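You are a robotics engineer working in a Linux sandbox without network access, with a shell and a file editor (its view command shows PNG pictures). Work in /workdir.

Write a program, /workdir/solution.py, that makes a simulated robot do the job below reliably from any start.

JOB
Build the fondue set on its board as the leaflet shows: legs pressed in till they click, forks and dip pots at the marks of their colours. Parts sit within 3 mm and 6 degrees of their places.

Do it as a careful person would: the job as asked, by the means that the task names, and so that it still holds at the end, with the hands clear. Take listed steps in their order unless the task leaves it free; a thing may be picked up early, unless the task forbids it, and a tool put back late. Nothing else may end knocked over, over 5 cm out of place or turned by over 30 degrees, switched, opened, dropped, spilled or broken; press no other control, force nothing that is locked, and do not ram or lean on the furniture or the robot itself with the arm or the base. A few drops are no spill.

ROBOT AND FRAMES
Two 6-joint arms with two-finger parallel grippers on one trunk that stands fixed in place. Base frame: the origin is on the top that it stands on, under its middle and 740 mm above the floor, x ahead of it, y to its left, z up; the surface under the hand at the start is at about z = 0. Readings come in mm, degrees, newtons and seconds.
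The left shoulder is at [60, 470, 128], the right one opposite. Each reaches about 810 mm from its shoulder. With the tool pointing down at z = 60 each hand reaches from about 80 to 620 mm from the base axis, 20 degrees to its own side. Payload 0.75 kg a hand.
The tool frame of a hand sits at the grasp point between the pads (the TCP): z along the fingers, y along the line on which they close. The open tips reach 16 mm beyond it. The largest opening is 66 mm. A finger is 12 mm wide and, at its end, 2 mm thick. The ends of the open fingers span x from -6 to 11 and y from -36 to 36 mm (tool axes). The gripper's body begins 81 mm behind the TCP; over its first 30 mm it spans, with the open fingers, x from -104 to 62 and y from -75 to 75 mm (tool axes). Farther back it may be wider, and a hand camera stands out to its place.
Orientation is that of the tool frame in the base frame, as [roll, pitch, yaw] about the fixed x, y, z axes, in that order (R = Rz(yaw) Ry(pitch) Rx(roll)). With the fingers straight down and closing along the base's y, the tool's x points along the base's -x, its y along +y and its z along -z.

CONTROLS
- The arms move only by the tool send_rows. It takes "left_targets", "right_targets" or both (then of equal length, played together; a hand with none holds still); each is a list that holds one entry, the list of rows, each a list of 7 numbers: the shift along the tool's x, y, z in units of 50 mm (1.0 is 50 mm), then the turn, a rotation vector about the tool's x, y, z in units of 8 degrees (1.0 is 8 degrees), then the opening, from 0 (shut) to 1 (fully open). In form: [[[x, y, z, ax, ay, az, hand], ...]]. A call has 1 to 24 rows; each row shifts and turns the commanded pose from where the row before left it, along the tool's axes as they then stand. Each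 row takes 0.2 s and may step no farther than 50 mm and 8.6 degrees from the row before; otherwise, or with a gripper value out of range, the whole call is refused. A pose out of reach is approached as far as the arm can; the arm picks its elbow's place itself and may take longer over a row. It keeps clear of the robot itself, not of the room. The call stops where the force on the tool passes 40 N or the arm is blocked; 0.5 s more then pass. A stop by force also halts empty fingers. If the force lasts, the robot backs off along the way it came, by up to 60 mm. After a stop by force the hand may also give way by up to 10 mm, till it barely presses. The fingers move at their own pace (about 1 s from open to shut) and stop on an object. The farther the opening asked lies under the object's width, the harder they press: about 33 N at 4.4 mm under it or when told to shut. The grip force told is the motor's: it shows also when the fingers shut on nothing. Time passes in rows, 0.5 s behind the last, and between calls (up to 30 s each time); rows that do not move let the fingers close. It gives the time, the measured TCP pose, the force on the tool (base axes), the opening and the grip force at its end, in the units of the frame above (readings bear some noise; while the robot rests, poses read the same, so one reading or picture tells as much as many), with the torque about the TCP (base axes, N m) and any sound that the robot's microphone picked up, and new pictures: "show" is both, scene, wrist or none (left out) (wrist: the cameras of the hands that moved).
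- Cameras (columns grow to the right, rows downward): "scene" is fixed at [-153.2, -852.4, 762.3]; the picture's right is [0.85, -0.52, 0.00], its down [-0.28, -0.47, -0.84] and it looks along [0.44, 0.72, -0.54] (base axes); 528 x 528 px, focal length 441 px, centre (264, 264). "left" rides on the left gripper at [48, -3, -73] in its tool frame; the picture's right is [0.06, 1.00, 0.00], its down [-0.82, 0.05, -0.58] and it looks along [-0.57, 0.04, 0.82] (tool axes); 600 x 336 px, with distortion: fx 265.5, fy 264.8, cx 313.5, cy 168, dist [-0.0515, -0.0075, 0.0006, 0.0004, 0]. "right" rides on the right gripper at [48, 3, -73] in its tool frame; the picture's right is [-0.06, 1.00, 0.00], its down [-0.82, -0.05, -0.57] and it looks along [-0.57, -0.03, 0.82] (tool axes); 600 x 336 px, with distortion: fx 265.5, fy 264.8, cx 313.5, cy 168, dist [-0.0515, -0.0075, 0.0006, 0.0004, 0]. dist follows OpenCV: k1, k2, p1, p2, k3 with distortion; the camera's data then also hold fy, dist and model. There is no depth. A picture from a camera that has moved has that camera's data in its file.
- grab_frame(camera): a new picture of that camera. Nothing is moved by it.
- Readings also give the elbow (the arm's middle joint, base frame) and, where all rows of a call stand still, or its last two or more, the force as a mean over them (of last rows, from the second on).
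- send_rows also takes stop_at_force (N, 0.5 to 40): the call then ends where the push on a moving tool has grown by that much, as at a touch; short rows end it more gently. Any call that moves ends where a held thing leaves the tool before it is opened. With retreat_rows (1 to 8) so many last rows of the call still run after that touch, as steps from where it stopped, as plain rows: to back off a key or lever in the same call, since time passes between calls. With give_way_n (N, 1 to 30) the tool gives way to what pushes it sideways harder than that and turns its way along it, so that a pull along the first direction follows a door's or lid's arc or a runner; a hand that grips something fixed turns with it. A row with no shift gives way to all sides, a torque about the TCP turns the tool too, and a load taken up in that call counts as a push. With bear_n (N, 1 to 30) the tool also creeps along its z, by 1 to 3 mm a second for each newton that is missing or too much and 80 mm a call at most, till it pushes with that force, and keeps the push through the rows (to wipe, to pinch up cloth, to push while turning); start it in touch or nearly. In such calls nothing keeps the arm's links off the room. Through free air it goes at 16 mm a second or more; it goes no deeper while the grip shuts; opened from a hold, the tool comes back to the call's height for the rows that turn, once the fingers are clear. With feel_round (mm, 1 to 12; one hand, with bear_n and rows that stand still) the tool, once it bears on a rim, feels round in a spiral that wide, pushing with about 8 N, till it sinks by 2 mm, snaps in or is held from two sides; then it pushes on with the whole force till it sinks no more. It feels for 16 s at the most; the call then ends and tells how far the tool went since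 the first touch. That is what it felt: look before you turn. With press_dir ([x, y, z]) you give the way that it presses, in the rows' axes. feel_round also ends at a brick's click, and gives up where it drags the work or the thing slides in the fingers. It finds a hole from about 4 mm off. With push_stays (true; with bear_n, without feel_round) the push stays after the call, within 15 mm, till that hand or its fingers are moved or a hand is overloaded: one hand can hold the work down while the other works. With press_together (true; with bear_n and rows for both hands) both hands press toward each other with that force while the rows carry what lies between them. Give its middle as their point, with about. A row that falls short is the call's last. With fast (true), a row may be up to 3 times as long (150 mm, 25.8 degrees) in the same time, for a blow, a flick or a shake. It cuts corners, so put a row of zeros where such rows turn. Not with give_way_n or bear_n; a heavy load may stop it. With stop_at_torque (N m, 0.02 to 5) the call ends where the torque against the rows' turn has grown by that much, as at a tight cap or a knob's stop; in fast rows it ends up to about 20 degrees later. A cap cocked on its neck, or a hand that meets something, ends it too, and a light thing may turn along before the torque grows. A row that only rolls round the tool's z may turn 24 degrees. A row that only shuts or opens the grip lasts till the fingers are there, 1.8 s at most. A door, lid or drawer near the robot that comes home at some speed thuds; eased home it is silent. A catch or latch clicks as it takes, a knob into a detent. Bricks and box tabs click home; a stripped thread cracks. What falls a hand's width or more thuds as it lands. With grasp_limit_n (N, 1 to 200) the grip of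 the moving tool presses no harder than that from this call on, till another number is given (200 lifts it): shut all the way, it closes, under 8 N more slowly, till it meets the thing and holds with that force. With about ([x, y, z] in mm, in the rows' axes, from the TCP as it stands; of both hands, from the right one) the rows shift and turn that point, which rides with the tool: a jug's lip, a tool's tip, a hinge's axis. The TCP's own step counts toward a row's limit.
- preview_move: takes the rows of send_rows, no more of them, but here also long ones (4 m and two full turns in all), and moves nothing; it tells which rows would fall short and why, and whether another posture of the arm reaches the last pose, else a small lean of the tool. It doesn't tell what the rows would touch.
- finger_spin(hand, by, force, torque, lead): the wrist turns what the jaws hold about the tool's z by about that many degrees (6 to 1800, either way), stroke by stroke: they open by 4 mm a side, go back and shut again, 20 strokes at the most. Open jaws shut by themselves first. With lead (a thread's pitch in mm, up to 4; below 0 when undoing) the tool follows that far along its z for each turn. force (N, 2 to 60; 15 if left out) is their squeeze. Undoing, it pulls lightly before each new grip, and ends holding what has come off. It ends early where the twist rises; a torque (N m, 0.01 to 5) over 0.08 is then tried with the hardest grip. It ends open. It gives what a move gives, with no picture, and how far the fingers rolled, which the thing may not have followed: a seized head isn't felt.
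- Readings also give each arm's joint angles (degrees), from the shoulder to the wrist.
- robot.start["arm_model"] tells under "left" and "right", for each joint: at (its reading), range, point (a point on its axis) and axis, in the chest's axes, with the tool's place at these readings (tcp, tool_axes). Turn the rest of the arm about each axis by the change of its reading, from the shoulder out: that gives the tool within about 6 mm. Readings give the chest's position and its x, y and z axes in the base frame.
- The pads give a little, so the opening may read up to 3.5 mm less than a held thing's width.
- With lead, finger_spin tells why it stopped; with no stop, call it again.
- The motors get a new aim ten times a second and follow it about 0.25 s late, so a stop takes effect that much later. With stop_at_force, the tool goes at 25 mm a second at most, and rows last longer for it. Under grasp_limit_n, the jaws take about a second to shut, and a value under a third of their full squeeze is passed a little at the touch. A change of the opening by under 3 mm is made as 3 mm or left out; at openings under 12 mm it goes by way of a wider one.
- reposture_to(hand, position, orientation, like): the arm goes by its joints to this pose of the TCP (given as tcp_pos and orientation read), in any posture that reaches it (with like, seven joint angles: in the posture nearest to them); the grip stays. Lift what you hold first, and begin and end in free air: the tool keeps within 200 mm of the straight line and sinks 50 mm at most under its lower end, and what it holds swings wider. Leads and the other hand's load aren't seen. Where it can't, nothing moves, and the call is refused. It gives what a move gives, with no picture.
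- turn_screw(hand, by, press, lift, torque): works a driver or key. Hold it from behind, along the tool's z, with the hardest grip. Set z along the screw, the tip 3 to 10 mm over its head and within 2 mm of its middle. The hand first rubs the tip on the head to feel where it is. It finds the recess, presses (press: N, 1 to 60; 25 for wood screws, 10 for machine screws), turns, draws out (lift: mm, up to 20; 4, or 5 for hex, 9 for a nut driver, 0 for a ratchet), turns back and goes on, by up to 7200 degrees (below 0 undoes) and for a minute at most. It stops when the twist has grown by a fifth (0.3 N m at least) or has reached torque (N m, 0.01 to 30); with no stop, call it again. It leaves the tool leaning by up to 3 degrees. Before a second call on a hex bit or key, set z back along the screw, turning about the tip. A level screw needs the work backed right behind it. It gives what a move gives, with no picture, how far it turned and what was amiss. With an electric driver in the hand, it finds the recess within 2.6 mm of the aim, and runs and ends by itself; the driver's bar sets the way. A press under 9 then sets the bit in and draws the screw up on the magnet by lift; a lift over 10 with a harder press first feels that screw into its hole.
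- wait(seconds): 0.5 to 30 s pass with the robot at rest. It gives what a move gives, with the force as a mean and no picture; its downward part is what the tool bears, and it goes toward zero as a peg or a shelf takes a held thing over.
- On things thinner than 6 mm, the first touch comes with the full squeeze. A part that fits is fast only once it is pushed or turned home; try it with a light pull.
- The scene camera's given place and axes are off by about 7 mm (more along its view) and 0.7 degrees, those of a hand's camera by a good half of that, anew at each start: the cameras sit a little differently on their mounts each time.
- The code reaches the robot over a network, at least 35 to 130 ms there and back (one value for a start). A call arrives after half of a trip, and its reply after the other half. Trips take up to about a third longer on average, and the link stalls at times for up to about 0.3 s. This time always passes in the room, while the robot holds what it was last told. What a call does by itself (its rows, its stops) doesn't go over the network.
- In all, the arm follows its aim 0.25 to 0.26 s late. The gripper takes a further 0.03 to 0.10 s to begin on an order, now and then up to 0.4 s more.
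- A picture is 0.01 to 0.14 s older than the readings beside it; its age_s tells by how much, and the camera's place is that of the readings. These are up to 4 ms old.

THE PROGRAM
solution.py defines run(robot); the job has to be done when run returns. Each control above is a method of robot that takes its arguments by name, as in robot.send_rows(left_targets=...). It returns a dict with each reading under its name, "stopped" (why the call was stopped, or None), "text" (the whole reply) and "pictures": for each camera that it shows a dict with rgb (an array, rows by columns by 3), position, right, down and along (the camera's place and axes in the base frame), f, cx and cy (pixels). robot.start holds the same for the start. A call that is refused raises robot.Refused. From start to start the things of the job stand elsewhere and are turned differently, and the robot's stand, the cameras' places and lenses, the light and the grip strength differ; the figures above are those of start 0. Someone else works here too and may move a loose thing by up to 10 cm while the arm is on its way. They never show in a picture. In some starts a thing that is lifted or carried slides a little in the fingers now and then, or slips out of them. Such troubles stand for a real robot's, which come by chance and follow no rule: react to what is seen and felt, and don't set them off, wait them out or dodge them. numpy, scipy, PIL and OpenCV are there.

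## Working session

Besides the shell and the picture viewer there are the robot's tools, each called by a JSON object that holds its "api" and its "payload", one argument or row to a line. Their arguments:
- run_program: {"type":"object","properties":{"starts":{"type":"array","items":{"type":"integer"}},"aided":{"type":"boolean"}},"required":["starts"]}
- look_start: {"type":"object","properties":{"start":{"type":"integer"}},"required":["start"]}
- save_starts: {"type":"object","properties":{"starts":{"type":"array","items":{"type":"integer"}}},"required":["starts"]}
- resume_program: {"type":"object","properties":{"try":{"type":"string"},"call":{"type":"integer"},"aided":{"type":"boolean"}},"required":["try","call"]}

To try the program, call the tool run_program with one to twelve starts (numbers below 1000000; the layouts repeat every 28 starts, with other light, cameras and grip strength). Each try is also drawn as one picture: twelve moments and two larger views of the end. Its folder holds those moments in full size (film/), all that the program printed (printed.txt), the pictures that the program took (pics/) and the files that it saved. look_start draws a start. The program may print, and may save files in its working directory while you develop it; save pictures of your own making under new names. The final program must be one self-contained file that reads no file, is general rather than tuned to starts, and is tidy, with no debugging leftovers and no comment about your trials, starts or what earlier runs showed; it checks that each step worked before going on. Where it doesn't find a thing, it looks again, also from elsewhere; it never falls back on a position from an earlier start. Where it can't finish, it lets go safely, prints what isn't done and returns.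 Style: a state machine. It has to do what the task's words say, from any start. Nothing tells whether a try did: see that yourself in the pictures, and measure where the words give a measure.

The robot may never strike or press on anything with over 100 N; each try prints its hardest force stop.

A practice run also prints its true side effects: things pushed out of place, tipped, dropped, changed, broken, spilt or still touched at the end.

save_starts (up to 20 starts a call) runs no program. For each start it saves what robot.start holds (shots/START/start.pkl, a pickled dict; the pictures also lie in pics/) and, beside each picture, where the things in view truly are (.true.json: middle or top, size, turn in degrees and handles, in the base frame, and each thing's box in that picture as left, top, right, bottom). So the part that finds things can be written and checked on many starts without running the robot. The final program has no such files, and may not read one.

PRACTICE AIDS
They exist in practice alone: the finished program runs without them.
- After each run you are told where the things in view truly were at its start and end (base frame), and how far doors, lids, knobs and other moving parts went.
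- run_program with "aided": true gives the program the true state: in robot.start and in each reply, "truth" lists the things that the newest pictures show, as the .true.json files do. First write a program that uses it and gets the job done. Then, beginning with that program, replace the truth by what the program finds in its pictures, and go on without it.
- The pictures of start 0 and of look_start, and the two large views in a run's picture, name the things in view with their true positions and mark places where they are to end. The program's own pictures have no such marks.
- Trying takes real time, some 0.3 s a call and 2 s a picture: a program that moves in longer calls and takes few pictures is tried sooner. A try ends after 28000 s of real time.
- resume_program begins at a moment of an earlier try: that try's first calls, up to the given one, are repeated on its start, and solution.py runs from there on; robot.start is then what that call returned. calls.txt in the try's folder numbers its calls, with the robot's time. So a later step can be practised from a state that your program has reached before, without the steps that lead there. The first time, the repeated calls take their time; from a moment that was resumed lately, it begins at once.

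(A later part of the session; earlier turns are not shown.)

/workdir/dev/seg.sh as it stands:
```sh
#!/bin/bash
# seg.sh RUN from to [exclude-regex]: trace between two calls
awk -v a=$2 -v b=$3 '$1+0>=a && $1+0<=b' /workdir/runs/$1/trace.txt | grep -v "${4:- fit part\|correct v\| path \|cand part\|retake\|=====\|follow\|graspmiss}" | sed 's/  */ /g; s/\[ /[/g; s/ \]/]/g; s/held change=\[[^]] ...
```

{"api": "run_program", "payload": {
  "starts": [57,61,62,63,64,65,67,69],
  "aided": true
}}

```text
start 57: the program ran to its end; ended at 1082 s after 668 calls; force stops 0; side effects: none; picture: runs/022_start57/film.png
truly, at the start (base frame, mm): red fondue fork middle [276.0, 640.0, 106.0], turned -98.0 degrees; yellow fondue fork middle [330.0, 673.0, 106.0], turned -98.0 degrees; green fondue fork middle [325.0, 633.0, 106.0], turned -98.0 degrees; blue fondue fork middle [231.0, 686.0, 106.0], turned -98.0 degrees; white fondue fork middle [226.0, 647.0, 106.0], turned -98.0 degrees; purple fondue fork middle [281.0, 680.0, 106.0], turned -98.0 degrees; trivet ring middle [292.0, 453.0, 21.0], turned -93.0 degrees; spirit burner middle [431.0, 464.0, 18.0], turned -174.0 degrees; brass snuffer middle [495.0, 613.0, 12.0], turned -170.0 degrees; fondue pot middle [222.0, -385.0, 32.0], turned -166.0 degrees; fondue pot lid middle [446.0, -375.0, 20.0], turned 46.0 degrees; green dip pot middle [466.0, -177.0, 19.0], turned -143.0 degrees; yellow dip pot middle [92.0, -195.0, 19.0], turned -130.0 degrees; blue dip pot middle [246.0, -178.0, 19.0], turned 137.0 degrees; burner stand leg middle [210.0, 604.0, 53.0], turned -98.0 degrees; burner stand leg middle [270.0, 596.0, 53.0], turned -98.0 degrees
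truly, at the end (base frame, mm): red fondue fork middle [271.0, 324.0, 109.0], turned 152.0 degrees; yellow fondue fork middle [320.0, 325.0, 109.0], turned 150.0 degrees; green fondue fork middle [371.0, 325.0, 109.0], turned 120.0 degrees; blue fondue fork middle [271.0, 285.0, 109.0], turned -180.0 degrees; white fondue fork middle [321.0, 284.0, 109.0], turned 135.0 degrees; purple fondue fork middle [370.0, 285.0, 109.0], turned 147.0 degrees; trivet ring middle [320.0, 150.0, 96.0], turned 150.0 degrees; fondue pot middle [349.0, 151.0, 124.0], turned -90.0 degrees; fondue pot lid middle [321.0, 150.0, 168.0], turned 148.0 degrees; green dip pot middle [252.0, -5.0, 30.0], turned -144.0 degrees; yellow dip pot middle [321.0, -5.0, 30.0], turned -161.0 degrees; blue dip pot middle [387.0, -4.0, 30.0], turned 151.0 degrees; fork drying rack middle [275.0, 642.0, 64.0], turned -98.0 degrees; ring rest middle [292.0, 453.0, 9.0], turned -93.0 degrees; fondue board middle [320.0, 150.0, 66.0], turned -90.0 degrees

start 61: the program ran to its end; ended at 1055 s after 637 calls; force stops 0; side effects: none; picture: runs/022_start61/film.png
truly, at the start (base frame, mm): red fondue fork middle [234.0, 650.0, 106.0], turned -68.0 degrees; yellow fondue fork middle [265.0, 706.0, 106.0], turned -68.0 degrees; green fondue fork middle [281.0, 669.0, 106.0], turned -68.0 degrees; blue fondue fork middle [173.0, 668.0, 106.0], turned -68.0 degrees; white fondue fork middle [188.0, 631.0, 106.0], turned -68.0 degrees; purple fondue fork middle [219.0, 687.0, 106.0], turned -68.0 degrees; trivet ring middle [307.0, 455.0, 21.0], turned -87.0 degrees; spirit burner middle [531.0, 680.0, 18.0], turned -144.0 degrees; brass snuffer middle [539.0, 347.0, 12.0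], turned 3.0 degrees; fondue pot middle [177.0, -278.0, 32.0], turned 169.0 degrees; fondue pot lid middle [544.0, -296.0, 20.0], turned -177.0 degrees; green dip pot middle [479.0, -91.0, 19.0], turned -84.0 degrees; yellow dip pot middle [349.0, -115.0, 19.0], turned -82.0 degrees; blue dip pot middle [365.0, -196.0, 19.0], turned 109.0 degrees; burner stand leg middle [196.0, 586.0, 53.0], turned -68.0 degrees; burner stand leg middle [251.0, 609.0, 53.0], turned -68.0 degrees
truly, at the end (base frame, mm): red fondue fork middle [270.0, 325.0, 109.0], turned -180.0 degrees; yellow fondue fork middle [320.0, 324.0, 109.0], turned -180.0 degrees; green fondue fork middle [370.0, 325.0, 109.0], turned 120.0 degrees; blue fondue fork middle [270.0, 285.0, 109.0], turned -150.0 degrees; white fondue fork middle [321.0, 284.0, 109.0], turned 135.0 degrees; purple fondue fork middle [370.0, 284.0, 109.0], turned 121.0 degrees; trivet ring middle [320.0, 150.0, 96.0], turned 150.0 degrees; fondue pot middle [349.0, 148.0, 124.0], turned -92.0 degrees; fondue pot lid middle [320.0, 149.0, 168.0], turned -103.0 degrees; green dip pot middle [252.0, -4.0, 30.0], turned -129.0 degrees; yellow dip pot middle [320.0, -5.0, 30.0], turned -74.0 degrees; blue dip pot middle [388.0, -5.0, 30.0], turned 128.0 degrees; burner stand leg middle [287.0, 93.0, 56.0], turned 123.0 degrees; fork drying rack middle [234.0, 652.0, 64.0], turned -68.0 degrees; ring rest middle [306.0, 455.0, 9.0], turned -87.0 degrees; fondue board middle [320.0, 150.0, 66.0], turned -90.0 degrees

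start 62: the program ran to its end; ended at 1198 s after 743 calls; force stops 0; side effects: none; picture: runs/022_start62/film.png
truly, at the start (base frame, mm): red fondue fork middle [272.0, 365.0, 106.0], turned -59.0 degrees; yellow fondue fork middle [294.0, 425.0, 106.0], turned -59.0 degrees; green fondue fork middle [315.0, 390.0, 106.0], turned -59.0 degrees; blue fondue fork middle [208.0, 374.0, 106.0], turned -59.0 degrees; white fondue fork middle [229.0, 339.0, 106.0], turned -59.0 degrees; purple fondue fork middle [251.0, 399.0, 106.0], turned -59.0 degrees; trivet ring middle [264.0, 157.0, 21.0], turned -85.0 degrees; spirit burner middle [471.0, 393.0, 18.0], turned -40.0 degrees; brass snuffer middle [425.0, 197.0, 12.0], turned 130.0 degrees; fondue pot middle [201.0, -599.0, 32.0], turned 80.0 degrees; fondue pot lid middle [580.0, -528.0, 20.0], turned -122.0 degrees; green dip pot middle [419.0, -461.0, 19.0], turned -115.0 degrees; yellow dip pot middle [42.0, -280.0, 19.0], turned -97.0 degrees; blue dip pot middle [261.0, -463.0, 19.0], turned 179.0 degrees; burner stand leg middle [242.0, 296.0, 53.0], turned -59.0 degrees; burner stand leg middle [294.0, 327.0, 53.0], turned -59.0 degrees
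truly, at the end (base frame, mm): red fondue fork middle [271.0, 25.0, 109.0], turned -105.0 degrees; yellow fondue fork middle [321.0, 25.0, 109.0], turned -121.0 degrees; green fondue fork middle [370.0, 24.0, 109.0], turned 119.0 degrees; blue fondue fork middle [271.0, -15.0, 109.0], turned -90.0 degrees; white fondue fork middle [321.0, -15.0, 109.0], turned 165.0 degrees; purple fondue fork middle [370.0, -16.0, 109.0], turned -60.0 degrees; trivet ring middle [320.0, -150.0, 96.0], turned -90.0 degrees; spirit burner middle [320.0, -150.0, 29.0], turned -117.0 degrees; fondue pot middle [349.0, -149.0, 124.0], turned -89.0 degrees; fondue pot lid middle [320.0, -150.0, 168.0], turned -62.0 degrees; green dip pot middle [253.0, -305.0, 30.0], turned -126.0 degrees; yellow dip pot middle [321.0, -304.0, 30.0], turned -162.0 degrees; blue dip pot middle [389.0, -306.0, 30.0], turned -149.0 degrees; burner stand leg middle [287.0, -207.0, 56.0], turned 119.0 degrees; burner stand leg middle [386.0, -150.0, 56.0], turned 133.0 degrees; fork drying rack middle [269.0, 368.0, 64.0], turned -59.0 degrees
Stopped in LIFT: stopped in row 7 (left hand): the held thing left the tool; the commanded pose is now the measured one

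start 63: the program ran to its end; ended at 1283 s after 775 calls; force stops 0; side effects: none; picture: runs/022_start63/film.png
truly, at the start (base frame, mm): red fondue fork middle [267.0, 368.0, 106.0], turned -61.0 degrees; yellow fondue fork middle [291.0, 427.0, 106.0], turned -61.0 degrees; green fondue fork middle [310.0, 392.0, 106.0], turned -61.0 degrees; blue fondue fork middle [204.0, 378.0, 106.0], turned -61.0 degrees; white fondue fork middle [223.0, 343.0, 106.0], turned -61.0 degrees; purple fondue fork middle [247.0, 403.0, 106.0], turned -61.0 degrees; trivet ring middle [199.0, 167.0, 21.0], turned -85.0 degrees; spirit burner middle [338.0, 186.0, 18.0], turned -64.0 degrees; brass snuffer middle [498.0, 131.0, 12.0], turned 8.0 degrees; fondue pot middle [327.0, -584.0, 32.0], turned 179.0 degrees; fondue pot lid middle [558.0, -553.0, 20.0], turned 136.0 degrees; green dip pot middle [489.0, -330.0, 19.0], turned 162.0 degrees; yellow dip pot middle [130.0, -335.0, 19.0], turned -85.0 degrees; blue dip pot middle [402.0, -430.0, 19.0], turned -62.0 degrees; burner stand leg middle [236.0, 300.0, 53.0], turned -61.0 degrees; burner stand leg middle [288.0, 329.0, 53.0], turned -61.0 degrees
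truly, at the end (base frame, mm): red fondue fork middle [271.0, 25.0, 109.0], turned -89.0 degrees; yellow fondue fork middle [320.0, 25.0, 109.0], turned -105.0 degrees; green fondue fork middle [371.0, 25.0, 109.0], turned 120.0 degrees; blue fondue fork middle [270.0, -16.0, 109.0], turned -88.0 degrees; white fondue fork middle [321.0, -16.0, 109.0], turned 165.0 degrees; purple fondue fork middle [371.0, -15.0, 109.0], turned -60.0 degrees; trivet ring middle [320.0, -149.0, 96.0], turned -90.0 degrees; spirit burner middle [319.0, -149.0, 29.0], turned -111.0 degrees; fondue pot middle [348.0, -148.0, 124.0], turned -87.0 degrees; fondue pot lid middle [320.0, -150.0, 168.0], turned -161.0 degrees; green dip pot middle [253.0, -304.0, 30.0], turned -170.0 degrees; yellow dip pot middle [320.0, -305.0, 30.0], turned 156.0 degrees; blue dip pot middle [388.0, -304.0, 30.0], turned 4.0 degrees; burner stand leg middle [287.0, -207.0, 56.0], turned 117.0 degrees; burner stand leg middle [386.0, -150.0, 56.0], turned 131.0 degrees; fork drying rack middle [265.0, 370.0, 64.0], turned -60.0 degrees

start 64: the program ran to its end; ended at 1207 s after 712 calls; force stops 0; side effects: none; picture: runs/022_start64/film.png
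truly, at the start (base frame, mm): red fondue fork middle [394.0, 648.0, 106.0], turned -89.0 degrees; yellow fondue fork middle [444.0, 689.0, 106.0], turned -89.0 degrees; green fondue fork middle [444.0, 649.0, 106.0], turned -89.0 degrees; blue fondue fork middle [344.0, 688.0, 106.0], turned -89.0 degrees; white fondue fork middle [344.0, 648.0, 106.0], turned -89.0 degrees; purple fondue fork middle [394.0, 688.0, 106.0], turned -89.0 degrees; trivet ring middle [283.0, 449.0, 21.0], turned -83.0 degrees; spirit burner middle [493.0, 371.0, 18.0], turned -49.0 degrees; brass snuffer middle [447.0, 470.0, 12.0], turned 78.0 degrees; fondue pot middle [209.0, -296.0, 32.0], turned -8.0 degrees; fondue pot lid middle [576.0, -199.0, 20.0], turned -174.0 degrees; green dip pot middle [421.0, -141.0, 19.0], turned -9.0 degrees; yellow dip pot middle [176.0, -105.0, 19.0], turned 165.0 degrees; blue dip pot middle [293.0, -122.0, 19.0], turned -102.0 degrees; burner stand leg middle [334.0, 604.0, 53.0], turned -89.0 degrees; burner stand leg middle [394.0, 604.0, 53.0], turned -89.0 degrees
truly, at the end (base frame, mm): red fondue fork middle [270.0, 325.0, 109.0], turned 135.0 degrees; yellow fondue fork middle [320.0, 325.0, 109.0], turned 135.0 degrees; green fondue fork middle [370.0, 325.0, 109.0], turned 120.0 degrees; blue fondue fork middle [271.0, 285.0, 109.0], turned -165.0 degrees; white fondue fork middle [321.0, 284.0, 109.0], turned 150.0 degrees; purple fondue fork middle [370.0, 285.0, 109.0], turned 153.0 degrees; trivet ring middle [320.0, 149.0, 96.0], turned 150.0 degrees; fondue pot middle [349.0, 151.0, 124.0], turned -89.0 degrees; fondue pot lid middle [321.0, 150.0, 168.0], turned -83.0 degrees; green dip pot middle [253.0, -5.0, 30.0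], turned -31.0 degrees; yellow dip pot middle [320.0, -4.0, 30.0], turned 135.0 degrees; blue dip pot middle [388.0, -5.0, 30.0], turned -106.0 degrees; burner stand leg middle [287.0, 207.0, 56.0], turned -139.0 degrees; ring rest middle [283.0, 449.0, 9.0], turned -83.0 degrees; fork drying rack middle [393.0, 650.0, 64.0], turned -90.0 degrees; fondue board middle [320.0, 150.0, 66.0], turned -90.0 degrees

start 65: the program ran to its end; ended at 1018 s after 611 calls; force stops 0; side effects: none; picture: runs/022_start65/film.png
truly, at the start (base frame, mm): red fondue fork middle [452.0, 439.0, 106.0], turned -82.0 degrees; yellow fondue fork middle [496.0, 486.0, 106.0], turned -82.0 degrees; green fondue fork middle [502.0, 447.0, 106.0], turned -82.0 degrees; blue fondue fork middle [397.0, 472.0, 106.0], turned -82.0 degrees; white fondue fork middle [403.0, 432.0, 106.0], turned -82.0 degrees; purple fondue fork middle [446.0, 479.0, 106.0], turned -82.0 degrees; trivet ring middle [299.0, 262.0, 21.0], turned -92.0 degrees; spirit burner middle [474.0, 251.0, 18.0], turned -63.0 degrees; brass snuffer middle [145.0, 181.0, 12.0], turned 18.0 degrees; fondue pot middle [280.0, -498.0, 32.0], turned -174.0 degrees; fondue pot lid middle [458.0, -520.0, 20.0], turned 179.0 degrees; green dip pot middle [576.0, -357.0, 19.0], turned -102.0 degrees; yellow dip pot middle [169.0, -316.0, 19.0], turned -96.0 degrees; blue dip pot middle [427.0, -306.0, 19.0], turned -61.0 degrees; burner stand leg middle [399.0, 387.0, 53.0], turned -82.0 degrees; burner stand leg middle [459.0, 396.0, 53.0], turned -82.0 degrees
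truly, at the end (base frame, mm): red fondue fork middle [271.0, 124.0, 109.0], turned -151.0 degrees; yellow fondue fork middle [319.0, 125.0, 109.0], turned -166.0 degrees; green fondue fork middle [371.0, 124.0, 109.0], turned -74.0 degrees; blue fondue fork middle [270.0, 85.0, 109.0], turned -121.0 degrees; white fondue fork middle [321.0, 84.0, 109.0], turned 165.0 degrees; purple fondue fork middle [371.0, 85.0, 109.0], turned -49.0 degrees; trivet ring middle [320.0, -51.0, 96.0], turned -90.0 degrees; spirit burner middle [319.0, -51.0, 29.0], turned -78.0 degrees; brass snuffer middle [320.0, -51.0, 52.0], turned 33.0 degrees; fondue pot middle [349.0, -50.0, 124.0], turned -91.0 degrees; fondue pot lid middle [321.0, -50.0, 168.0], turned -122.0 degrees; green dip pot middle [253.0, -205.0, 30.0], turned -113.0 degrees; yellow dip pot middle [321.0, -204.0, 30.0], turned -111.0 degrees; blue dip pot middle [388.0, -204.0, 30.0], turned -34.0 degrees; burner stand leg middle [287.0, 7.0, 56.0], turned -143.0 degrees; burner stand leg middle [287.0, -107.0, 56.0], turned 103.0 degrees

start 67: the program ran to its end; ended at 1117 s after 704 calls; force stops 0; side effects: none; picture: runs/022_start67/film.png
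truly, at the start (base frame, mm): red fondue fork middle [349.0, 629.0, 106.0], turned -92.0 degrees; yellow fondue fork middle [400.0, 667.0, 106.0], turned -92.0 degrees; green fondue fork middle [399.0, 628.0, 106.0], turned -92.0 degrees; blue fondue fork middle [300.0, 670.0, 106.0], turned -92.0 degrees; white fondue fork middle [299.0, 630.0, 106.0], turned -92.0 degrees; purple fondue fork middle [350.0, 669.0, 106.0], turned -92.0 degrees; trivet ring middle [324.0, 456.0, 21.0], turned -92.0 degrees; spirit burner middle [459.0, 406.0, 18.0], turned -168.0 degrees; brass snuffer middle [157.0, 684.0, 12.0], turned -70.0 degrees; fondue pot middle [227.0, -273.0, 32.0], turned -124.0 degrees; fondue pot lid middle [564.0, -283.0, 20.0], turned -115.0 degrees; green dip pot middle [501.0, -87.0, 19.0], turned -160.0 degrees; yellow dip pot middle [89.0, -63.0, 19.0], turned 18.0 degrees; blue dip pot middle [254.0, -118.0, 19.0], turned -84.0 degrees; burner stand leg middle [287.0, 587.0, 53.0], turned -92.0 degrees; burner stand leg middle [347.0, 585.0, 53.0], turned -92.0 degrees
truly, at the end (base frame, mm): red fondue fork middle [270.0, 325.0, 109.0], turned 150.0 degrees; yellow fondue fork middle [320.0, 325.0, 109.0], turned 151.0 degrees; green fondue fork middle [370.0, 325.0, 109.0], turned 120.0 degrees; blue fondue fork middle [269.0, 284.0, 109.0], turned -165.0 degrees; white fondue fork middle [321.0, 284.0, 109.0], turned 135.0 degrees; purple fondue fork middle [371.0, 285.0, 109.0], turned 136.0 degrees; trivet ring middle [320.0, 150.0, 96.0], turned 150.0 degrees; spirit burner middle [321.0, 150.0, 29.0], turned 115.0 degrees; fondue pot middle [349.0, 151.0, 124.0], turned -88.0 degrees; fondue pot lid middle [321.0, 149.0, 168.0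], turned -26.0 degrees; green dip pot middle [253.0, -6.0, 30.0], turned 173.0 degrees; yellow dip pot middle [321.0, -6.0, 30.0], turned -54.0 degrees; blue dip pot middle [388.0, -4.0, 30.0], turned -86.0 degrees; burner stand leg middle [287.0, 207.0, 56.0], turned -135.0 degrees; fork drying rack middle [348.0, 631.0, 64.0], turned -91.0 degrees; ring rest middle [323.0, 456.0, 9.0], turned -92.0 degrees

start 69: the program ran to its end; ended at 1256 s after 673 calls; force stops 0; side effects: none; picture: runs/022_start69/film.png
truly, at the start (base frame, mm): red fondue fork middle [367.0, 466.0, 106.0], turned -112.0 degrees; yellow fondue fork middle [428.0, 485.0, 106.0], turned -112.0 degrees; green fondue fork middle [413.0, 447.0, 106.0], turned -112.0 degrees; blue fondue fork middle [335.0, 522.0, 106.0], turned -112.0 degrees; white fondue fork middle [320.0, 485.0, 106.0], turned -112.0 degrees; purple fondue fork middle [382.0, 503.0, 106.0], turned -112.0 degrees; trivet ring middle [138.0, 258.0, 21.0], turned -97.0 degrees; spirit burner middle [379.0, 222.0, 18.0], turned 160.0 degrees; brass snuffer middle [563.0, 294.0, 12.0], turned -153.0 degrees; fondue pot middle [254.0, -527.0, 32.0], turned 113.0 degrees; fondue pot lid middle [499.0, -473.0, 20.0], turned -89.0 degrees; green dip pot middle [342.0, -358.0, 19.0], turned 29.0 degrees; yellow dip pot middle [74.0, -290.0, 19.0], turned -151.0 degrees; blue dip pot middle [195.0, -321.0, 19.0], turned 25.0 degrees; burner stand leg middle [295.0, 447.0, 53.0], turned -112.0 degrees; burner stand leg middle [350.0, 425.0, 53.0], turned -112.0 degrees
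truly, at the end (base frame, mm): red fondue fork middle [221.0, 124.0, 109.0], turned -180.0 degrees; yellow fondue fork middle [270.0, 126.0, 109.0], turned 165.0 degrees; green fondue fork middle [320.0, 124.0, 109.0], turned 104.0 degrees; blue fondue fork middle [220.0, 85.0, 109.0], turned -149.0 degrees; white fondue fork middle [269.0, 84.0, 109.0], turned 134.0 degrees; purple fondue fork middle [319.0, 84.0, 109.0], turned 111.0 degrees; trivet ring middle [136.0, 259.0, 21.0], turned -94.0 degrees; spirit burner middle [271.0, -49.0, 29.0], turned 133.0 degrees; brass snuffer middle [270.0, -50.0, 52.0], turned 160.0 degrees; fondue pot middle [254.0, -527.0, 32.0], turned 113.0 degrees; fondue pot lid middle [499.0, -473.0, 20.0], turned -89.0 degrees; green dip pot middle [203.0, -205.0, 30.0], turned 45.0 degrees; yellow dip pot middle [270.0, -205.0, 30.0], turned 164.0 degrees; blue dip pot middle [339.0, -204.0, 30.0], turned 21.0 degrees; burner stand leg middle [237.0, 7.0, 56.0], turned -134.0 degrees; burner stand leg middle [237.0, -107.0, 56.0], turned 100.0 degrees
Stopped in LIFT: stopped in row 7 (left hand): the held thing left the tool; the commanded pose is now the measured one
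Stopped in SEARCH: the arm fell short
Stopped in SEARCH: it found no way there; nothing moved
Stopped in RECOVER: the arm fell short
Stopped in SEARCH: it found no way there; nothing moved
Stopped in RECOVER: the arm fell short
Stopped in SEARCH: the arm fell short
Stopped in SEARCH: the arm fell short
Stopped in SEARCH: the arm fell short
Stopped in SEARCH: the arm fell short
Stopped in SEARCH: it found no way there; nothing moved
Stopped in RECOVER: the arm fell short
Stopped in SEARCH: the arm fell short
Not done: the trivet ring isn't in its place.
Not done: the pot isn't in its place.
Not done: the lid isn't in its place.
Not done: the blue dip pot isn't in its place.
Not done: the yellow dip pot isn't in its place.
Not done: the green dip pot isn't in its place.
Not done: the purple fork isn't in its place.
Not done: the white fork isn't in its place.
Not done: the blue fork isn't in its place.
Not done: the green fork isn't in its place.
Not done: the yellow fork isn't in its place.
Not done: the red fork isn't in its place.
```

```bash
cd /workdir; c=$(grep -m1 "halt" runs/022_start69/trace.txt | cut -d' ' -f1); W=200 dev/seg.sh 022_start69 $((c-3)) $((c+22)) ' fit part\|correct v\|cand part\|held\|graspmiss'; for r in runs/022_*; do echo "== $r $(tail -1 $r/trace.txt)"; [ $r != runs/022_start69 ] && grep "failed\|halt\|Traceback\|jam " $r/trace.txt | grep -v "reason=stopped$" | sed 's/  */ /g' | cut -c1-70; done
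```

```text
279 ===== LIFT trivet ring cpu 39
281 l retake 
281 ===== RECOVER trivet ring cpu 39
281 failed part=trivet ring reason=stopped
283 l follow [-189.04 321.78 118.77] dq [0.04 -0.11 0.48 -0.15 -0.55 -0.17] way +--++. F [0.5 -1.6 -6.5]
283 ===== SEARCH trivet ring cpu 39
283 l path short=-6.00 effort=0 rise=279.18
284 l follow [-147.33 383.12 280.14] dq [-0.36 0.54 -0.09 -0.04 -0.13 -0.71] way +--++- F [-0.8 -2.9 -6.6]
286 l path short=-6.00 effort=0 rise=208.73
289 l follow [-231.19 474.97 209.78] dq [8.06 -0.03 0.68 0.53 0.81 -4.9] way +-+++- F [-4.2 4.4 3.2]
290 l retake 
290 halt reason=the arm fell short
290 ===== RECOVER trivet ring cpu 40
290 failed part=trivet ring reason=stopped
292 l follow [-243.04 500.45 254.88] dq [-0.05 0.86 -0.27 0. 1.64 -0.16] way -+--+- F [-0.7 -4.1 -10.8]
292 ===== SEARCH trivet ring cpu 40
292 l path short=-6.00 effort=0 rise=279.18
295 l follow [-153.02 384.9 279.05] dq [0.13 -0.13 0.04 0.04 -0.35 0.15] way -+---+ F [-0.1 5.2 -6.1]
297 l path short=-6.00 effort=0 rise=208.81
300 l follow [-230.82 475.09 209.98] dq [5.12 -0.09 0.34 0.12 -0.01 -3.28] way +-+++- F [-4.4 3. 5.]
301 halt reason=it found no way there; nothing moved
301 ===== RECOVER trivet ring cpu 41
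301 failed part=trivet ring reason=stopped
303 l follow [-248.41 503.8 257.74] dq [2.6 -0.04 0.54 -0.31 1.54 -4.04] way -+--+- F [1.4 -2.8 -10.3]
== runs/022_start57 rss 235 MB cpu 85
274 465 failed part=pot reason=not where it was
== runs/022_start61 rss 233 MB cpu 76
== runs/022_start62 rss 234 MB cpu 88
128 240 halt reason=stopped in row 7 (left hand): the held thing left 
209 376 jam part=leg 1 jams=1
== runs/022_start63 rss 235 MB cpu 87
172 321 failed part=snuffer reason=not seated
630 1050 jam part=blue fork jams=1
634 1056 jam part=blue fork jams=2
650 1079 jam part=blue fork jams=3
== runs/022_start64 rss 237 MB cpu 87
== runs/022_start65 rss 235 MB cpu 69
70 164 failed part=burner reason=not where it was
== runs/022_start67 rss 233 MB cpu 84
== runs/022_start69 rss 232 MB cpu 76
```

```bash
cd /workdir; wc -l src/*.py; cat src/70_job.py
```

```text
  135 src/10_geom.py
  264 src/20_vision.py
  271 src/30_models.py
  295 src/40_arm.py
  225 src/50_plan.py
  161 src/60_scene.py
  455 src/70_job.py
 1806 total


# ---------------------------------------------------------------- the job

SURVEY_ROUNDS = [[(75, 250, 0), (40, 300, 0), (5, 300, 0), (-30, 260, 0)],
                 [(-25, 380, 10), (5, 400, 0), (35, 400, -30), (65, 380, 25)],
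                 [(80, 180, 10), (30, 180, 0), (-30, 180, -30), (-10, 400, 70)]]
FIRST_LOOKS = [(25, 260, 55), (50, 330, 25), (15, 300, 85), (0, 260, 80), (60, 380, 10)]
UNKNOWN_ROOM = [box(-400, 400, -900, 900, 0, 180), box(130, 400, -900, 900, 0, 300)]
MOST_FAILURES, MOST_MOVES, MOST_STOPS, MOST_INSPECTIONS = 7, 12, 20, 3
# How a part may lie in the fingers, in level axes that face as the tool does.
GRIPPED = spread(0.3, 0.6, 0.3, 0.8, 0.2, 2)
UNMOVED = spread(0.05, 0.1, 0.05, 0.1, 0.05, 0.3)
SLID = spread(0.3, 0.3, 1.2, 2.5, 2.5, 3)
SLIDES = list(product((0, 1.5, 3, 5, 7.5, 10.5, 14, -3, -7), (0, -3, 3, -7, 7)))    # mm down and degrees of swing
# Where a part is tried after it has jammed on the rim: forwards and sideways, in steps of three times its play.
FEELERS = [(0, 0), (0, 0), (1, 0), (-1, 0), (0, 1), (0, -1), (2, 0), (-2, 0), (1.5, 1), (-1.5, -1), (1.5, -1), (-1.5, 1)]


class State(Enum):
    CALIBRATE = auto()
    SURVEY = auto()
    CHOOSE = auto()
    SEARCH = auto()
    PLAN = auto()
    APPROACH = auto()
    GRASP = auto()
    LIFT = auto()
    CARRY = auto()
    ALIGN = auto()
    LOWER = auto()
    PRESS = auto()
    RELEASE = auto()
    VERIFY = auto()
    INSPECT = auto()
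    RECOVER = auto()
    FINISH = auto()


class Job:
    """The state machine. Each state is the method of its name and returns the next state."""

    def __init__(self, robot):
        self.robot = robot
        self.arms = [Arm(robot, "left"), Arm(robot, "right")]
        self.scene = Scene()
        self.views = []
        self.part = self.transfer = None
        self.held = None    # the part's frame in the tool's, while it is gripped
        self.stops = self.inspections = 0

    def run(self, state=State.CALIBRATE):
        while state is not None:
            trace("state", None, state=state, job=self)  #D
            try:
                state = getattr(self, state.name.lower())()
            except (Halted, self.robot.Refused) as reason:
                print(f"Stopped in {state.name}: {reason}")
                trace("halt", None, reason=str(reason))  #D
                state = None if state is State.FINISH else State.RECOVER

    # ------------------------------------------------------------ helpers

    @property
    def arm(self):
        return self.transfer.arm

    @property
    def load(self):
        """Points on the held part, in the tool's frame."""
        return apply(self.held, np.vstack([solid.surface() for solid in self.part.kind.solids]))

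    def other(self, arm):
        return self.arms[arm is self.arms[0]]

    def nearest(self, frame):
        """The arm nearest to a frame, with the other one out of its way."""
        arm = min(self.arms, key=lambda arm: norm((arm.base - frame)[:2, 3]))
        self.park(self.other(arm))
        return arm

    def look(self, arm):
        view = arm.look()
        arm.correct(view, self.scene.solids())
        return view

    def look_from(self, arm, q):
        self.travel(arm, q)
        arm.grip(FULL_GAP)
        return self.look(arm)

    def travel(self, arm, goal):
        loaded = self.held is not None and arm is self.arm
        solids = self.scene.obstacles(self.part if loaded else None) + self.other(arm).solids
        corners = plan_path(arm, goal, max(arm.gap, arm.opening), solids, self.load if loaded else None)
        if corners is None:
            raise Halted("no free way")
        arm.sweep(corners)

    def park(self, arm):
        home = overlook(arm, -10, 230)
        if abs(arm.q - home).max() > 0.2:
            self.travel(arm, home)

    def observe(self):
        """Looks at the part where it should stand, and fits it in all pictures since the arm came."""
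        part, view = self.part, self.look(self.arm)
        prior = ASKEW if part.kind is LEG_PIN or tilt_of(part.frame) > 0.01 else NEARBY
        alone = self.scene.fit(part, [view], part.frame, prior)
        self.views.append(view)
        guess = shifted(part.frame, (alone.frame - part.frame)[:3, 3] * (1, 1, 0))
        return alone.good and self.scene.fit(part, self.views, guess, prior, windows=(6, 4, 2.5, 2))

    def observe_held(self, just_gripped=False):
        """Looks at the part between the fingers, and notes how it lies there."""
        arm, part = self.arm, self.part
        if not self.holding():
            raise Halted(f"the {part.name} isn't in the fingers")
        view = arm.look()
        part.frame = arm.tool @ self.held
        arm.correct(view, self.scene.solids())
        axes, pinch = np.kron(np.eye(2), level(arm.tool)[:3, :3]), apply(arm.tool, part.kind.pads)
        expected, hinge = arm.tool @ self.held, arm.tool[:3, 0 if part.kind.pinch[0] else 1]
        sights = [(view, self.scene.mask(view, expected, part.kind, part), part.kind.edges)]

        def fitted(prior, down=0, swing=0):
            guess = nudged(pose(pinch), np.r_[-down * EZ, rad(swing) * hinge]) @ pose(-pinch) @ expected
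            return fit_outline(sights, guess, axes @ prior @ axes.T, pinch, (4, 2.5, 2), floor_under(guess))

        def merit(fit):
            change = twist_between(pose(pinch), fit.frame @ inverse(expected) @ pose(pinch))
            return fit.score - 0.4 * (norm(change[:3]) + deg(norm(change[3:])))
        fit = fitted(GRIPPED if just_gripped else UNMOVED)
        slid = fit if just_gripped else max((fitted(SLID, *slide) for slide in SLIDES), key=merit)
        trace("held", arm, change=twist_between(self.held, inverse(arm.tool) @ fit.frame) * np.r_[1, 1, 1, 57.3, 57.3, 57.3], slid=twist_between(self.held, inverse(arm.tool) @ slid.frame) * np.r_[1, 1, 1, 57.3, 57.3, 57.3], scores=np.array([fit.score, slid.score, fit.share, slid.share]), took=merit(slid) > 1.1 * fit.score + 2.5, at=fit.frame[:3, 3], view=view)  #D
        if merit(slid) > 1.1 * fit.score + 2.5:
            fit = slid
        trace("fit", None, part=part.name, views=[view], masks=[sights[0][1]], guess=expected, fit=fit)  #D
        if fit.matched > 7 and fit.share > 0.35:
            self.held = inverse(arm.tool) @ fit.frame
        part.frame = arm.tool @ self.held

    def look_from_afar(self, frame):
        """Fits the part from farther up, where the fingers hide less of it, such as the pot's handle."""
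        arm, part = self.arm, self.part
        for side in rad([0, 180, 90, 270]):
            target = apply(level(frame), polar(side, 70 if part.kind is POT else 10) + part.kind.pinch[1] * EZ)
            candidates = viewpoints(arm, target, 260 if part.kind is POT else 200, self.scene.obstacles(), (0, -12, 12))
            for q in most_varied(candidates, 1 if part.kind is POT else 1 + round(deg(side) / 90))[-1:]:
                view = self.look_from(arm, q)
                fit = self.scene.resting(part, [view], frame)
                if fit.good and part.kind is not POT:
                    return fit
                score, turned = handle_search([view], fit.frame) if fit.good else (0, None)
                trace("handle", arm, score=score, turned=turned, view=view)  #D
                if score > 0.8:
                    return self.scene.resting(part, [view], turned)
        return None

    def holding(self):
        width = self.part.kind.width
        return self.held is not None and max(width - 5, width / 2) < self.arm.gap < width + 4

    def failed(self, reason):
        self.part.failures += 1
        trace("failed", None, part=self.part.name, reason=reason)  #D

    @property
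    def target(self):
        """The held part's goal or, after a jam, the next place beside it. The ring is tried turned."""
        forwards, sideways = 3 * self.part.kind.play * np.array(FEELERS[self.transfer.jams])
        goal, axes = self.transfer.goal, level(self.arm.tool)[:3, :3]
        if self.part.kind is RING:
            return nudged(goal, np.r_[axes @ (0, sideways, 0), rad(forwards) * EZ])
        return shifted(goal, axes @ (forwards, sideways, 0))

    def tool_for(self, height):
        """The tool's pose that has the held part so high above its target."""
        return shifted(self.target, height * EZ) @ inverse(self.held)

    def put_back(self):
        self.transfer = replace(self.transfer, goal=self.transfer.origin, final=False)
        return State.LIFT

    def let_go(self):
        arm, part = self.arm, self.part
        if self.held is not None:
            part.frame, self.held = arm.tool @ self.held, None
        part.clicked = part.kind in (LEG, LEG_PIN) and (part.clicked or self.transfer.final and arm.clicked)
        arm.grip(part.kind.opening)
        if arm.tool[2, 3] < 230:
            arm.straight(backed_off(arm.tool))

    def set_down(self):
        """Lowers the held part onto whatever lies under it."""
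        arm = self.arm
        path = arm.line(arm.tool, shifted(arm.tool, -arm.tool[2, 3] * EZ), 3)
        room = room_around(arm, path, arm.gap, self.scene.obstacles(self.part), self.load).min(1)
        arm.follow(path[:np.argmax(room < 1) + 1], free=False)

    # ------------------------------------------------------------ states

    def calibrate(self):
        for arm in sorted(self.arms, key=lambda arm: -abs(arm.q[0])):
            arm.retake_aim()
            arm.sweep([overlook(arm, -10, 230)])
        for arm in self.arms:
            arm.send([np.zeros(6)])
            calibration = Calibration(arm)
            for station in FIRST_LOOKS:
                arm.sweep([overlook(arm, *station)])
                if calibration.add() and len(calibration.sightings) > 1:
                    break
            if not calibration.sightings:
                print(f"The {arm.side} arm's camera didn't find the board.")
                return State.FINISH
            around = carried(ROBOT, arm.base @ inverse(arm.shoulder)) + BOARD + UNKNOWN_ROOM
            target = np.array([0, 90, 70] if arm.side == "left" else [0, -90, 20])
            candidates = [q for distance in (280, 340, 400)
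                          for q in viewpoints(arm, target, distance, around, (0, 12, -12, 25))]
            for q in sorted(most_varied(candidates, 6), key=lambda q: q[5]):
                arm.sweep(plan_path(arm, q, FULL_GAP, around) or [arm.q])
                calibration.add()
            self.views += calibration.finish()
            arm.sweep(plan_path(arm, overlook(arm, -10, 230), FULL_GAP, around) or [arm.q])
        left, right = (arm.base[:2, 3] for arm in self.arms)
        heading = np.arctan2(right[0] - left[0], left[1] - right[1])
        self.scene.surroundings = carried(ROBOT, upright(*(left + right) / 2, 0, heading) @ upright(-60, 0))
        return State.SURVEY

    def survey(self):
        """Looks over the table, from more and more places, till all is found."""
        for arm in self.arms:
            self.park(arm)
            arm.grip(FULL_GAP)
        for stations in SURVEY_ROUNDS:
            for arm in self.arms:
                for station in stations:
                    arm.sweep([overlook(arm, *station)])
                    self.views.append(arm.look())
                arm.sweep([overlook(arm, -10, 230)])
            if self.scene.find_all(self.views):
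                break
        self.views = []
        return State.CHOOSE

    def choose(self):
        self.part = next((part for part in self.scene.parts if not part.placed), None)
        return State.INSPECT if self.part is None else State.PLAN

    def search(self):
        """Looks for the part round where it was last, from several sides."""
        part, views = self.part, []
        last, part.frame = part.frame, None
        if last is None:
            return State.PLAN
        arm = self.nearest(last)
        for q in most_varied(viewpoints(arm, (*last[:2, 3], 40 + part.kind.hangs), 330, self.scene.obstacles()), 4):
            views.append(self.look_from(arm, q))
            self.scene.find_near(part, views, last)
            if part.frame is not None and (len(views) > 1 or not part.handled):
                break
        if part.frame is not None or part.clicked:
            part.settle(part.frame)
        return State.CHOOSE

    def plan(self):
        part = self.part
        part.moves += 1
        if part.failures > MOST_FAILURES or part.moves > MOST_MOVES:
            return State.FINISH
        if part.frame is None:
            part.failures += 3
            self.views = []
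            return State.SURVEY
        transfer = plan_transfer(self.arms, part, self.scene.obstacles(part))
        if transfer is None:
            print(f"No way to handle the {part.name}.")
            return State.FINISH
        self.transfer = transfer
        return State.APPROACH

    def approach(self):
        arm, part = self.arm, self.part
        arm.heard = []
        self.park(self.other(arm))
        arm.retake_aim()
        if part.kind is POT:
            fit = self.look_from_afar(part.frame)
            if not fit:
                return State.SEARCH
            part.frame = fit.frame if part.handled else level(fit.frame, part.frame[2, 3])
            self.transfer = plan_transfer(self.arms, part, self.scene.obstacles(part)) or self.transfer
            if self.arm is not arm:
                return State.PLAN
        arm.grip(part.kind.opening)
        self.travel(arm, arm.joints_for(backed_off(part.frame @ self.transfer.grasp)))
        self.views = []
        return State.GRASP

    def grasp(self):
        """Closes in on the part in two steps, looking before each, and grips it."""
        arm, part, kind = self.arm, self.part, self.part.kind
        for distance in (34, 9 * (kind is LEG_PIN)):
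            fit = self.observe()
            if not fit:
                self.failed("not where it was")
                return State.SEARCH
            moved = (fit.frame - part.frame)[:3, 3] * (1, 1, 0)
            part.frame = shifted(part.frame, moved)
            if norm(moved) > 8:
                return State.PLAN if part.handled else State.SEARCH
            tool = backed_off(fit.frame @ self.transfer.grasp, distance)
            arm.straight(tool)
        for _ in range(3):
            miss = apply(inverse(tool) @ arm.tool, kind.pads) - kind.pads
            trace("graspmiss", arm, miss=miss)  #D
            if (abs(miss) < (1.5, 1, 2)).all():
                break
            arm.run_up(tool, -14 * tool[:3, 2])
        part.handled = True
        if kind is LEG_PIN:
            arm.straight(fit.frame @ self.transfer.grasp, 4, free=False)
            return State.PRESS
        close = self.scene.fit(part, [self.look(arm)], fit.frame, CLOSE_BY, apply(arm.tool, kind.pads), (6, 4, 2.5, 2))
        self.transfer.origin = close.frame if close.good else fit.frame
        trace("gripping", arm, miss=apply(inverse(tool) @ arm.tool, kind.pads) - kind.pads, close=(close.frame - fit.frame)[:3, 3] @ arm.tool[:3, :3], good=close.good)  #D
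        self.held = inverse(arm.tool) @ self.transfer.origin
        self.held[1, 3] -= apply(self.held @ self.transfer.grasp, kind.pads)[1]
        arm.grip(0)
        self.observe_held(just_gripped=True)
        return State.LIFT

    def lift(self):
        """Raises the part clear of the place that it is at."""
        part, transfer = self.part, self.transfer
        transfer.entered = transfer.jams = 0
        place = min(transfer.origin, transfer.goal, part.seat, key=lambda frame: norm((frame - part.frame)[:2, 3]))
        height = max(place[2, 3] + part.kind.sink + HOVER, part.frame[2, 3])
        self.arm.straight(level(part.frame, height) @ inverse(self.held))
        self.observe_held()
        return State.CARRY

    def carry(self):
        self.travel(self.arm, self.arm.joints_for(self.tool_for(self.part.kind.sink + HOVER)))
        self.observe_held()
        return State.ALIGN

    def align(self):
        """Lines up what enters the goal next, just above it."""
        kind, transfer = self.part.kind, self.transfer
        entry = kind.entries[transfer.entered]
        for attempt in range(7):
            self.arm.run_up(self.tool_for(entry + 8), (HOVER - 8) * EZ)
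            self.observe_held()
            miss = apply(self.part.frame - self.target, (kind.sink - entry) * EZ)
            trace("aligned", self.arm, miss=miss)  #D
            if norm(miss[:2]) < kind.play * (1 + 0.2 * attempt):
                break
        return State.LOWER

    def lower(self):
        part, transfer = self.part, self.transfer
        entry = part.kind.entries[transfer.entered]
        last = entry == part.kind.entries[-1]
        height = 0 if last else entry - 12
        self.arm.straight(self.tool_for(height), 4, free=False)
        self.observe_held()
        miss = apply(part.frame - transfer.goal, (part.kind.sink - entry) * EZ)
        trace("lowered", self.arm, miss=miss)  #D
        if miss[2] < height + 3.3:
            transfer.entered, transfer.jams = transfer.entered + 1, 0
            return State.RELEASE if last else State.ALIGN
        transfer.jams += 1
        trace("jam", None, part=part.name, jams=transfer.jams)  #D
        if transfer.jams < (len(FEELERS) if part.kind.hangs and not transfer.entered else 6):
            return State.ALIGN
        self.failed("it doesn't go down")
        if transfer.entered or transfer.goal is transfer.origin and not part.kind.hangs:
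            return State.RELEASE
        return State.FINISH if part.failures > MOST_FAILURES else self.put_back()

    def press(self):
        self.arm.grip(0)
        self.arm.press_down()
        return State.RELEASE

    def release(self):
        self.let_go()
        return State.VERIFY

    def verify(self):
        part, kind, transfer = self.part, self.part.kind, self.transfer
        fit = self.scene.resting(part, [self.look(self.arm)], transfer.goal)
        if kind is POT or not fit.good:
            fit = self.look_from_afar(fit.frame if fit.good else transfer.goal)
        if not fit and not part.clicked:
            self.failed("not seen at its place")
            return State.SEARCH
        trace("verify", None, part=part.name, miss=np.r_[apply(fit.frame - transfer.goal, kind.pinch[1] * EZ), deg(twist_between(transfer.goal, fit.frame)[3:])] if fit else np.zeros(6), heard=self.arm.heard)  #D
        part.settle(fit.frame if fit else part.seat)
        if transfer.final and not part.placed and part.kind is kind:
            self.failed("not seated")
        return State.CHOOSE

    def inspect(self):
        """Looks at the finished set. What seems to have left its seat is looked for and done again."""
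        self.inspections += 1
        for word in ("fork", "lid", "dip pot") if self.inspections <= MOST_INSPECTIONS else ():
            group = [part for part in self.scene.parts if part.name.endswith(word)]
            middle = np.mean([apply(part.seat, part.kind.pinch[1] * EZ) for part in group], 0)
            arm = self.nearest(pose(middle))
            for q in viewpoints(arm, middle, 240, self.scene.obstacles())[:1]:
                view = self.look_from(arm, q)
                for part in group:
                    fit = self.scene.resting(part, [view], part.seat)
                    trace("inspect", None, part=part.name, fit=fit, miss=apply(fit.frame - part.seat, part.kind.pinch[1] * EZ))  #D
                    if fit.shown > 25 and not (fit.share > 0.35 and part.sits_at(fit.frame, 4)):
                        self.part, part.placed = part, False
                        return State.SEARCH
        return State.FINISH

    def recover(self):
        """After a stop: goes on if the part is still held, and else backs off and looks for it."""
        self.stops += 1
        if self.stops > MOST_STOPS:
            return State.FINISH
        if self.part is None or self.transfer is None:
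            return State.CHOOSE if self.scene.surroundings else State.CALIBRATE
        self.failed("stopped")
        if self.holding():
            self.observe_held()
            return State.LIFT if self.part.failures % 3 else self.put_back()
        self.let_go()
        return State.SEARCH

    def finish(self):
        for part in self.scene.parts:
            if not part.placed:
                print(f"Not done: the {part.name} isn't in its place.")
        if self.part is not None and not self.part.placed and self.held is None and self.part.failures < 99:  #D
            i = self.scene.parts.index(self.part); self.part.failures = 99  #D
            for p in self.scene.parts[i:max(i + 1, 8)]: p.placed = True  #D
            self.inspections = 9; return State.CHOOSE  #D
        if self.held is not None:
            with suppress(Halted):
                self.set_down()
            self.let_go()
        for arm in self.arms:
            with suppress(Halted):
                self.park(arm)


def run(robot):
    Job(robot).run()
```

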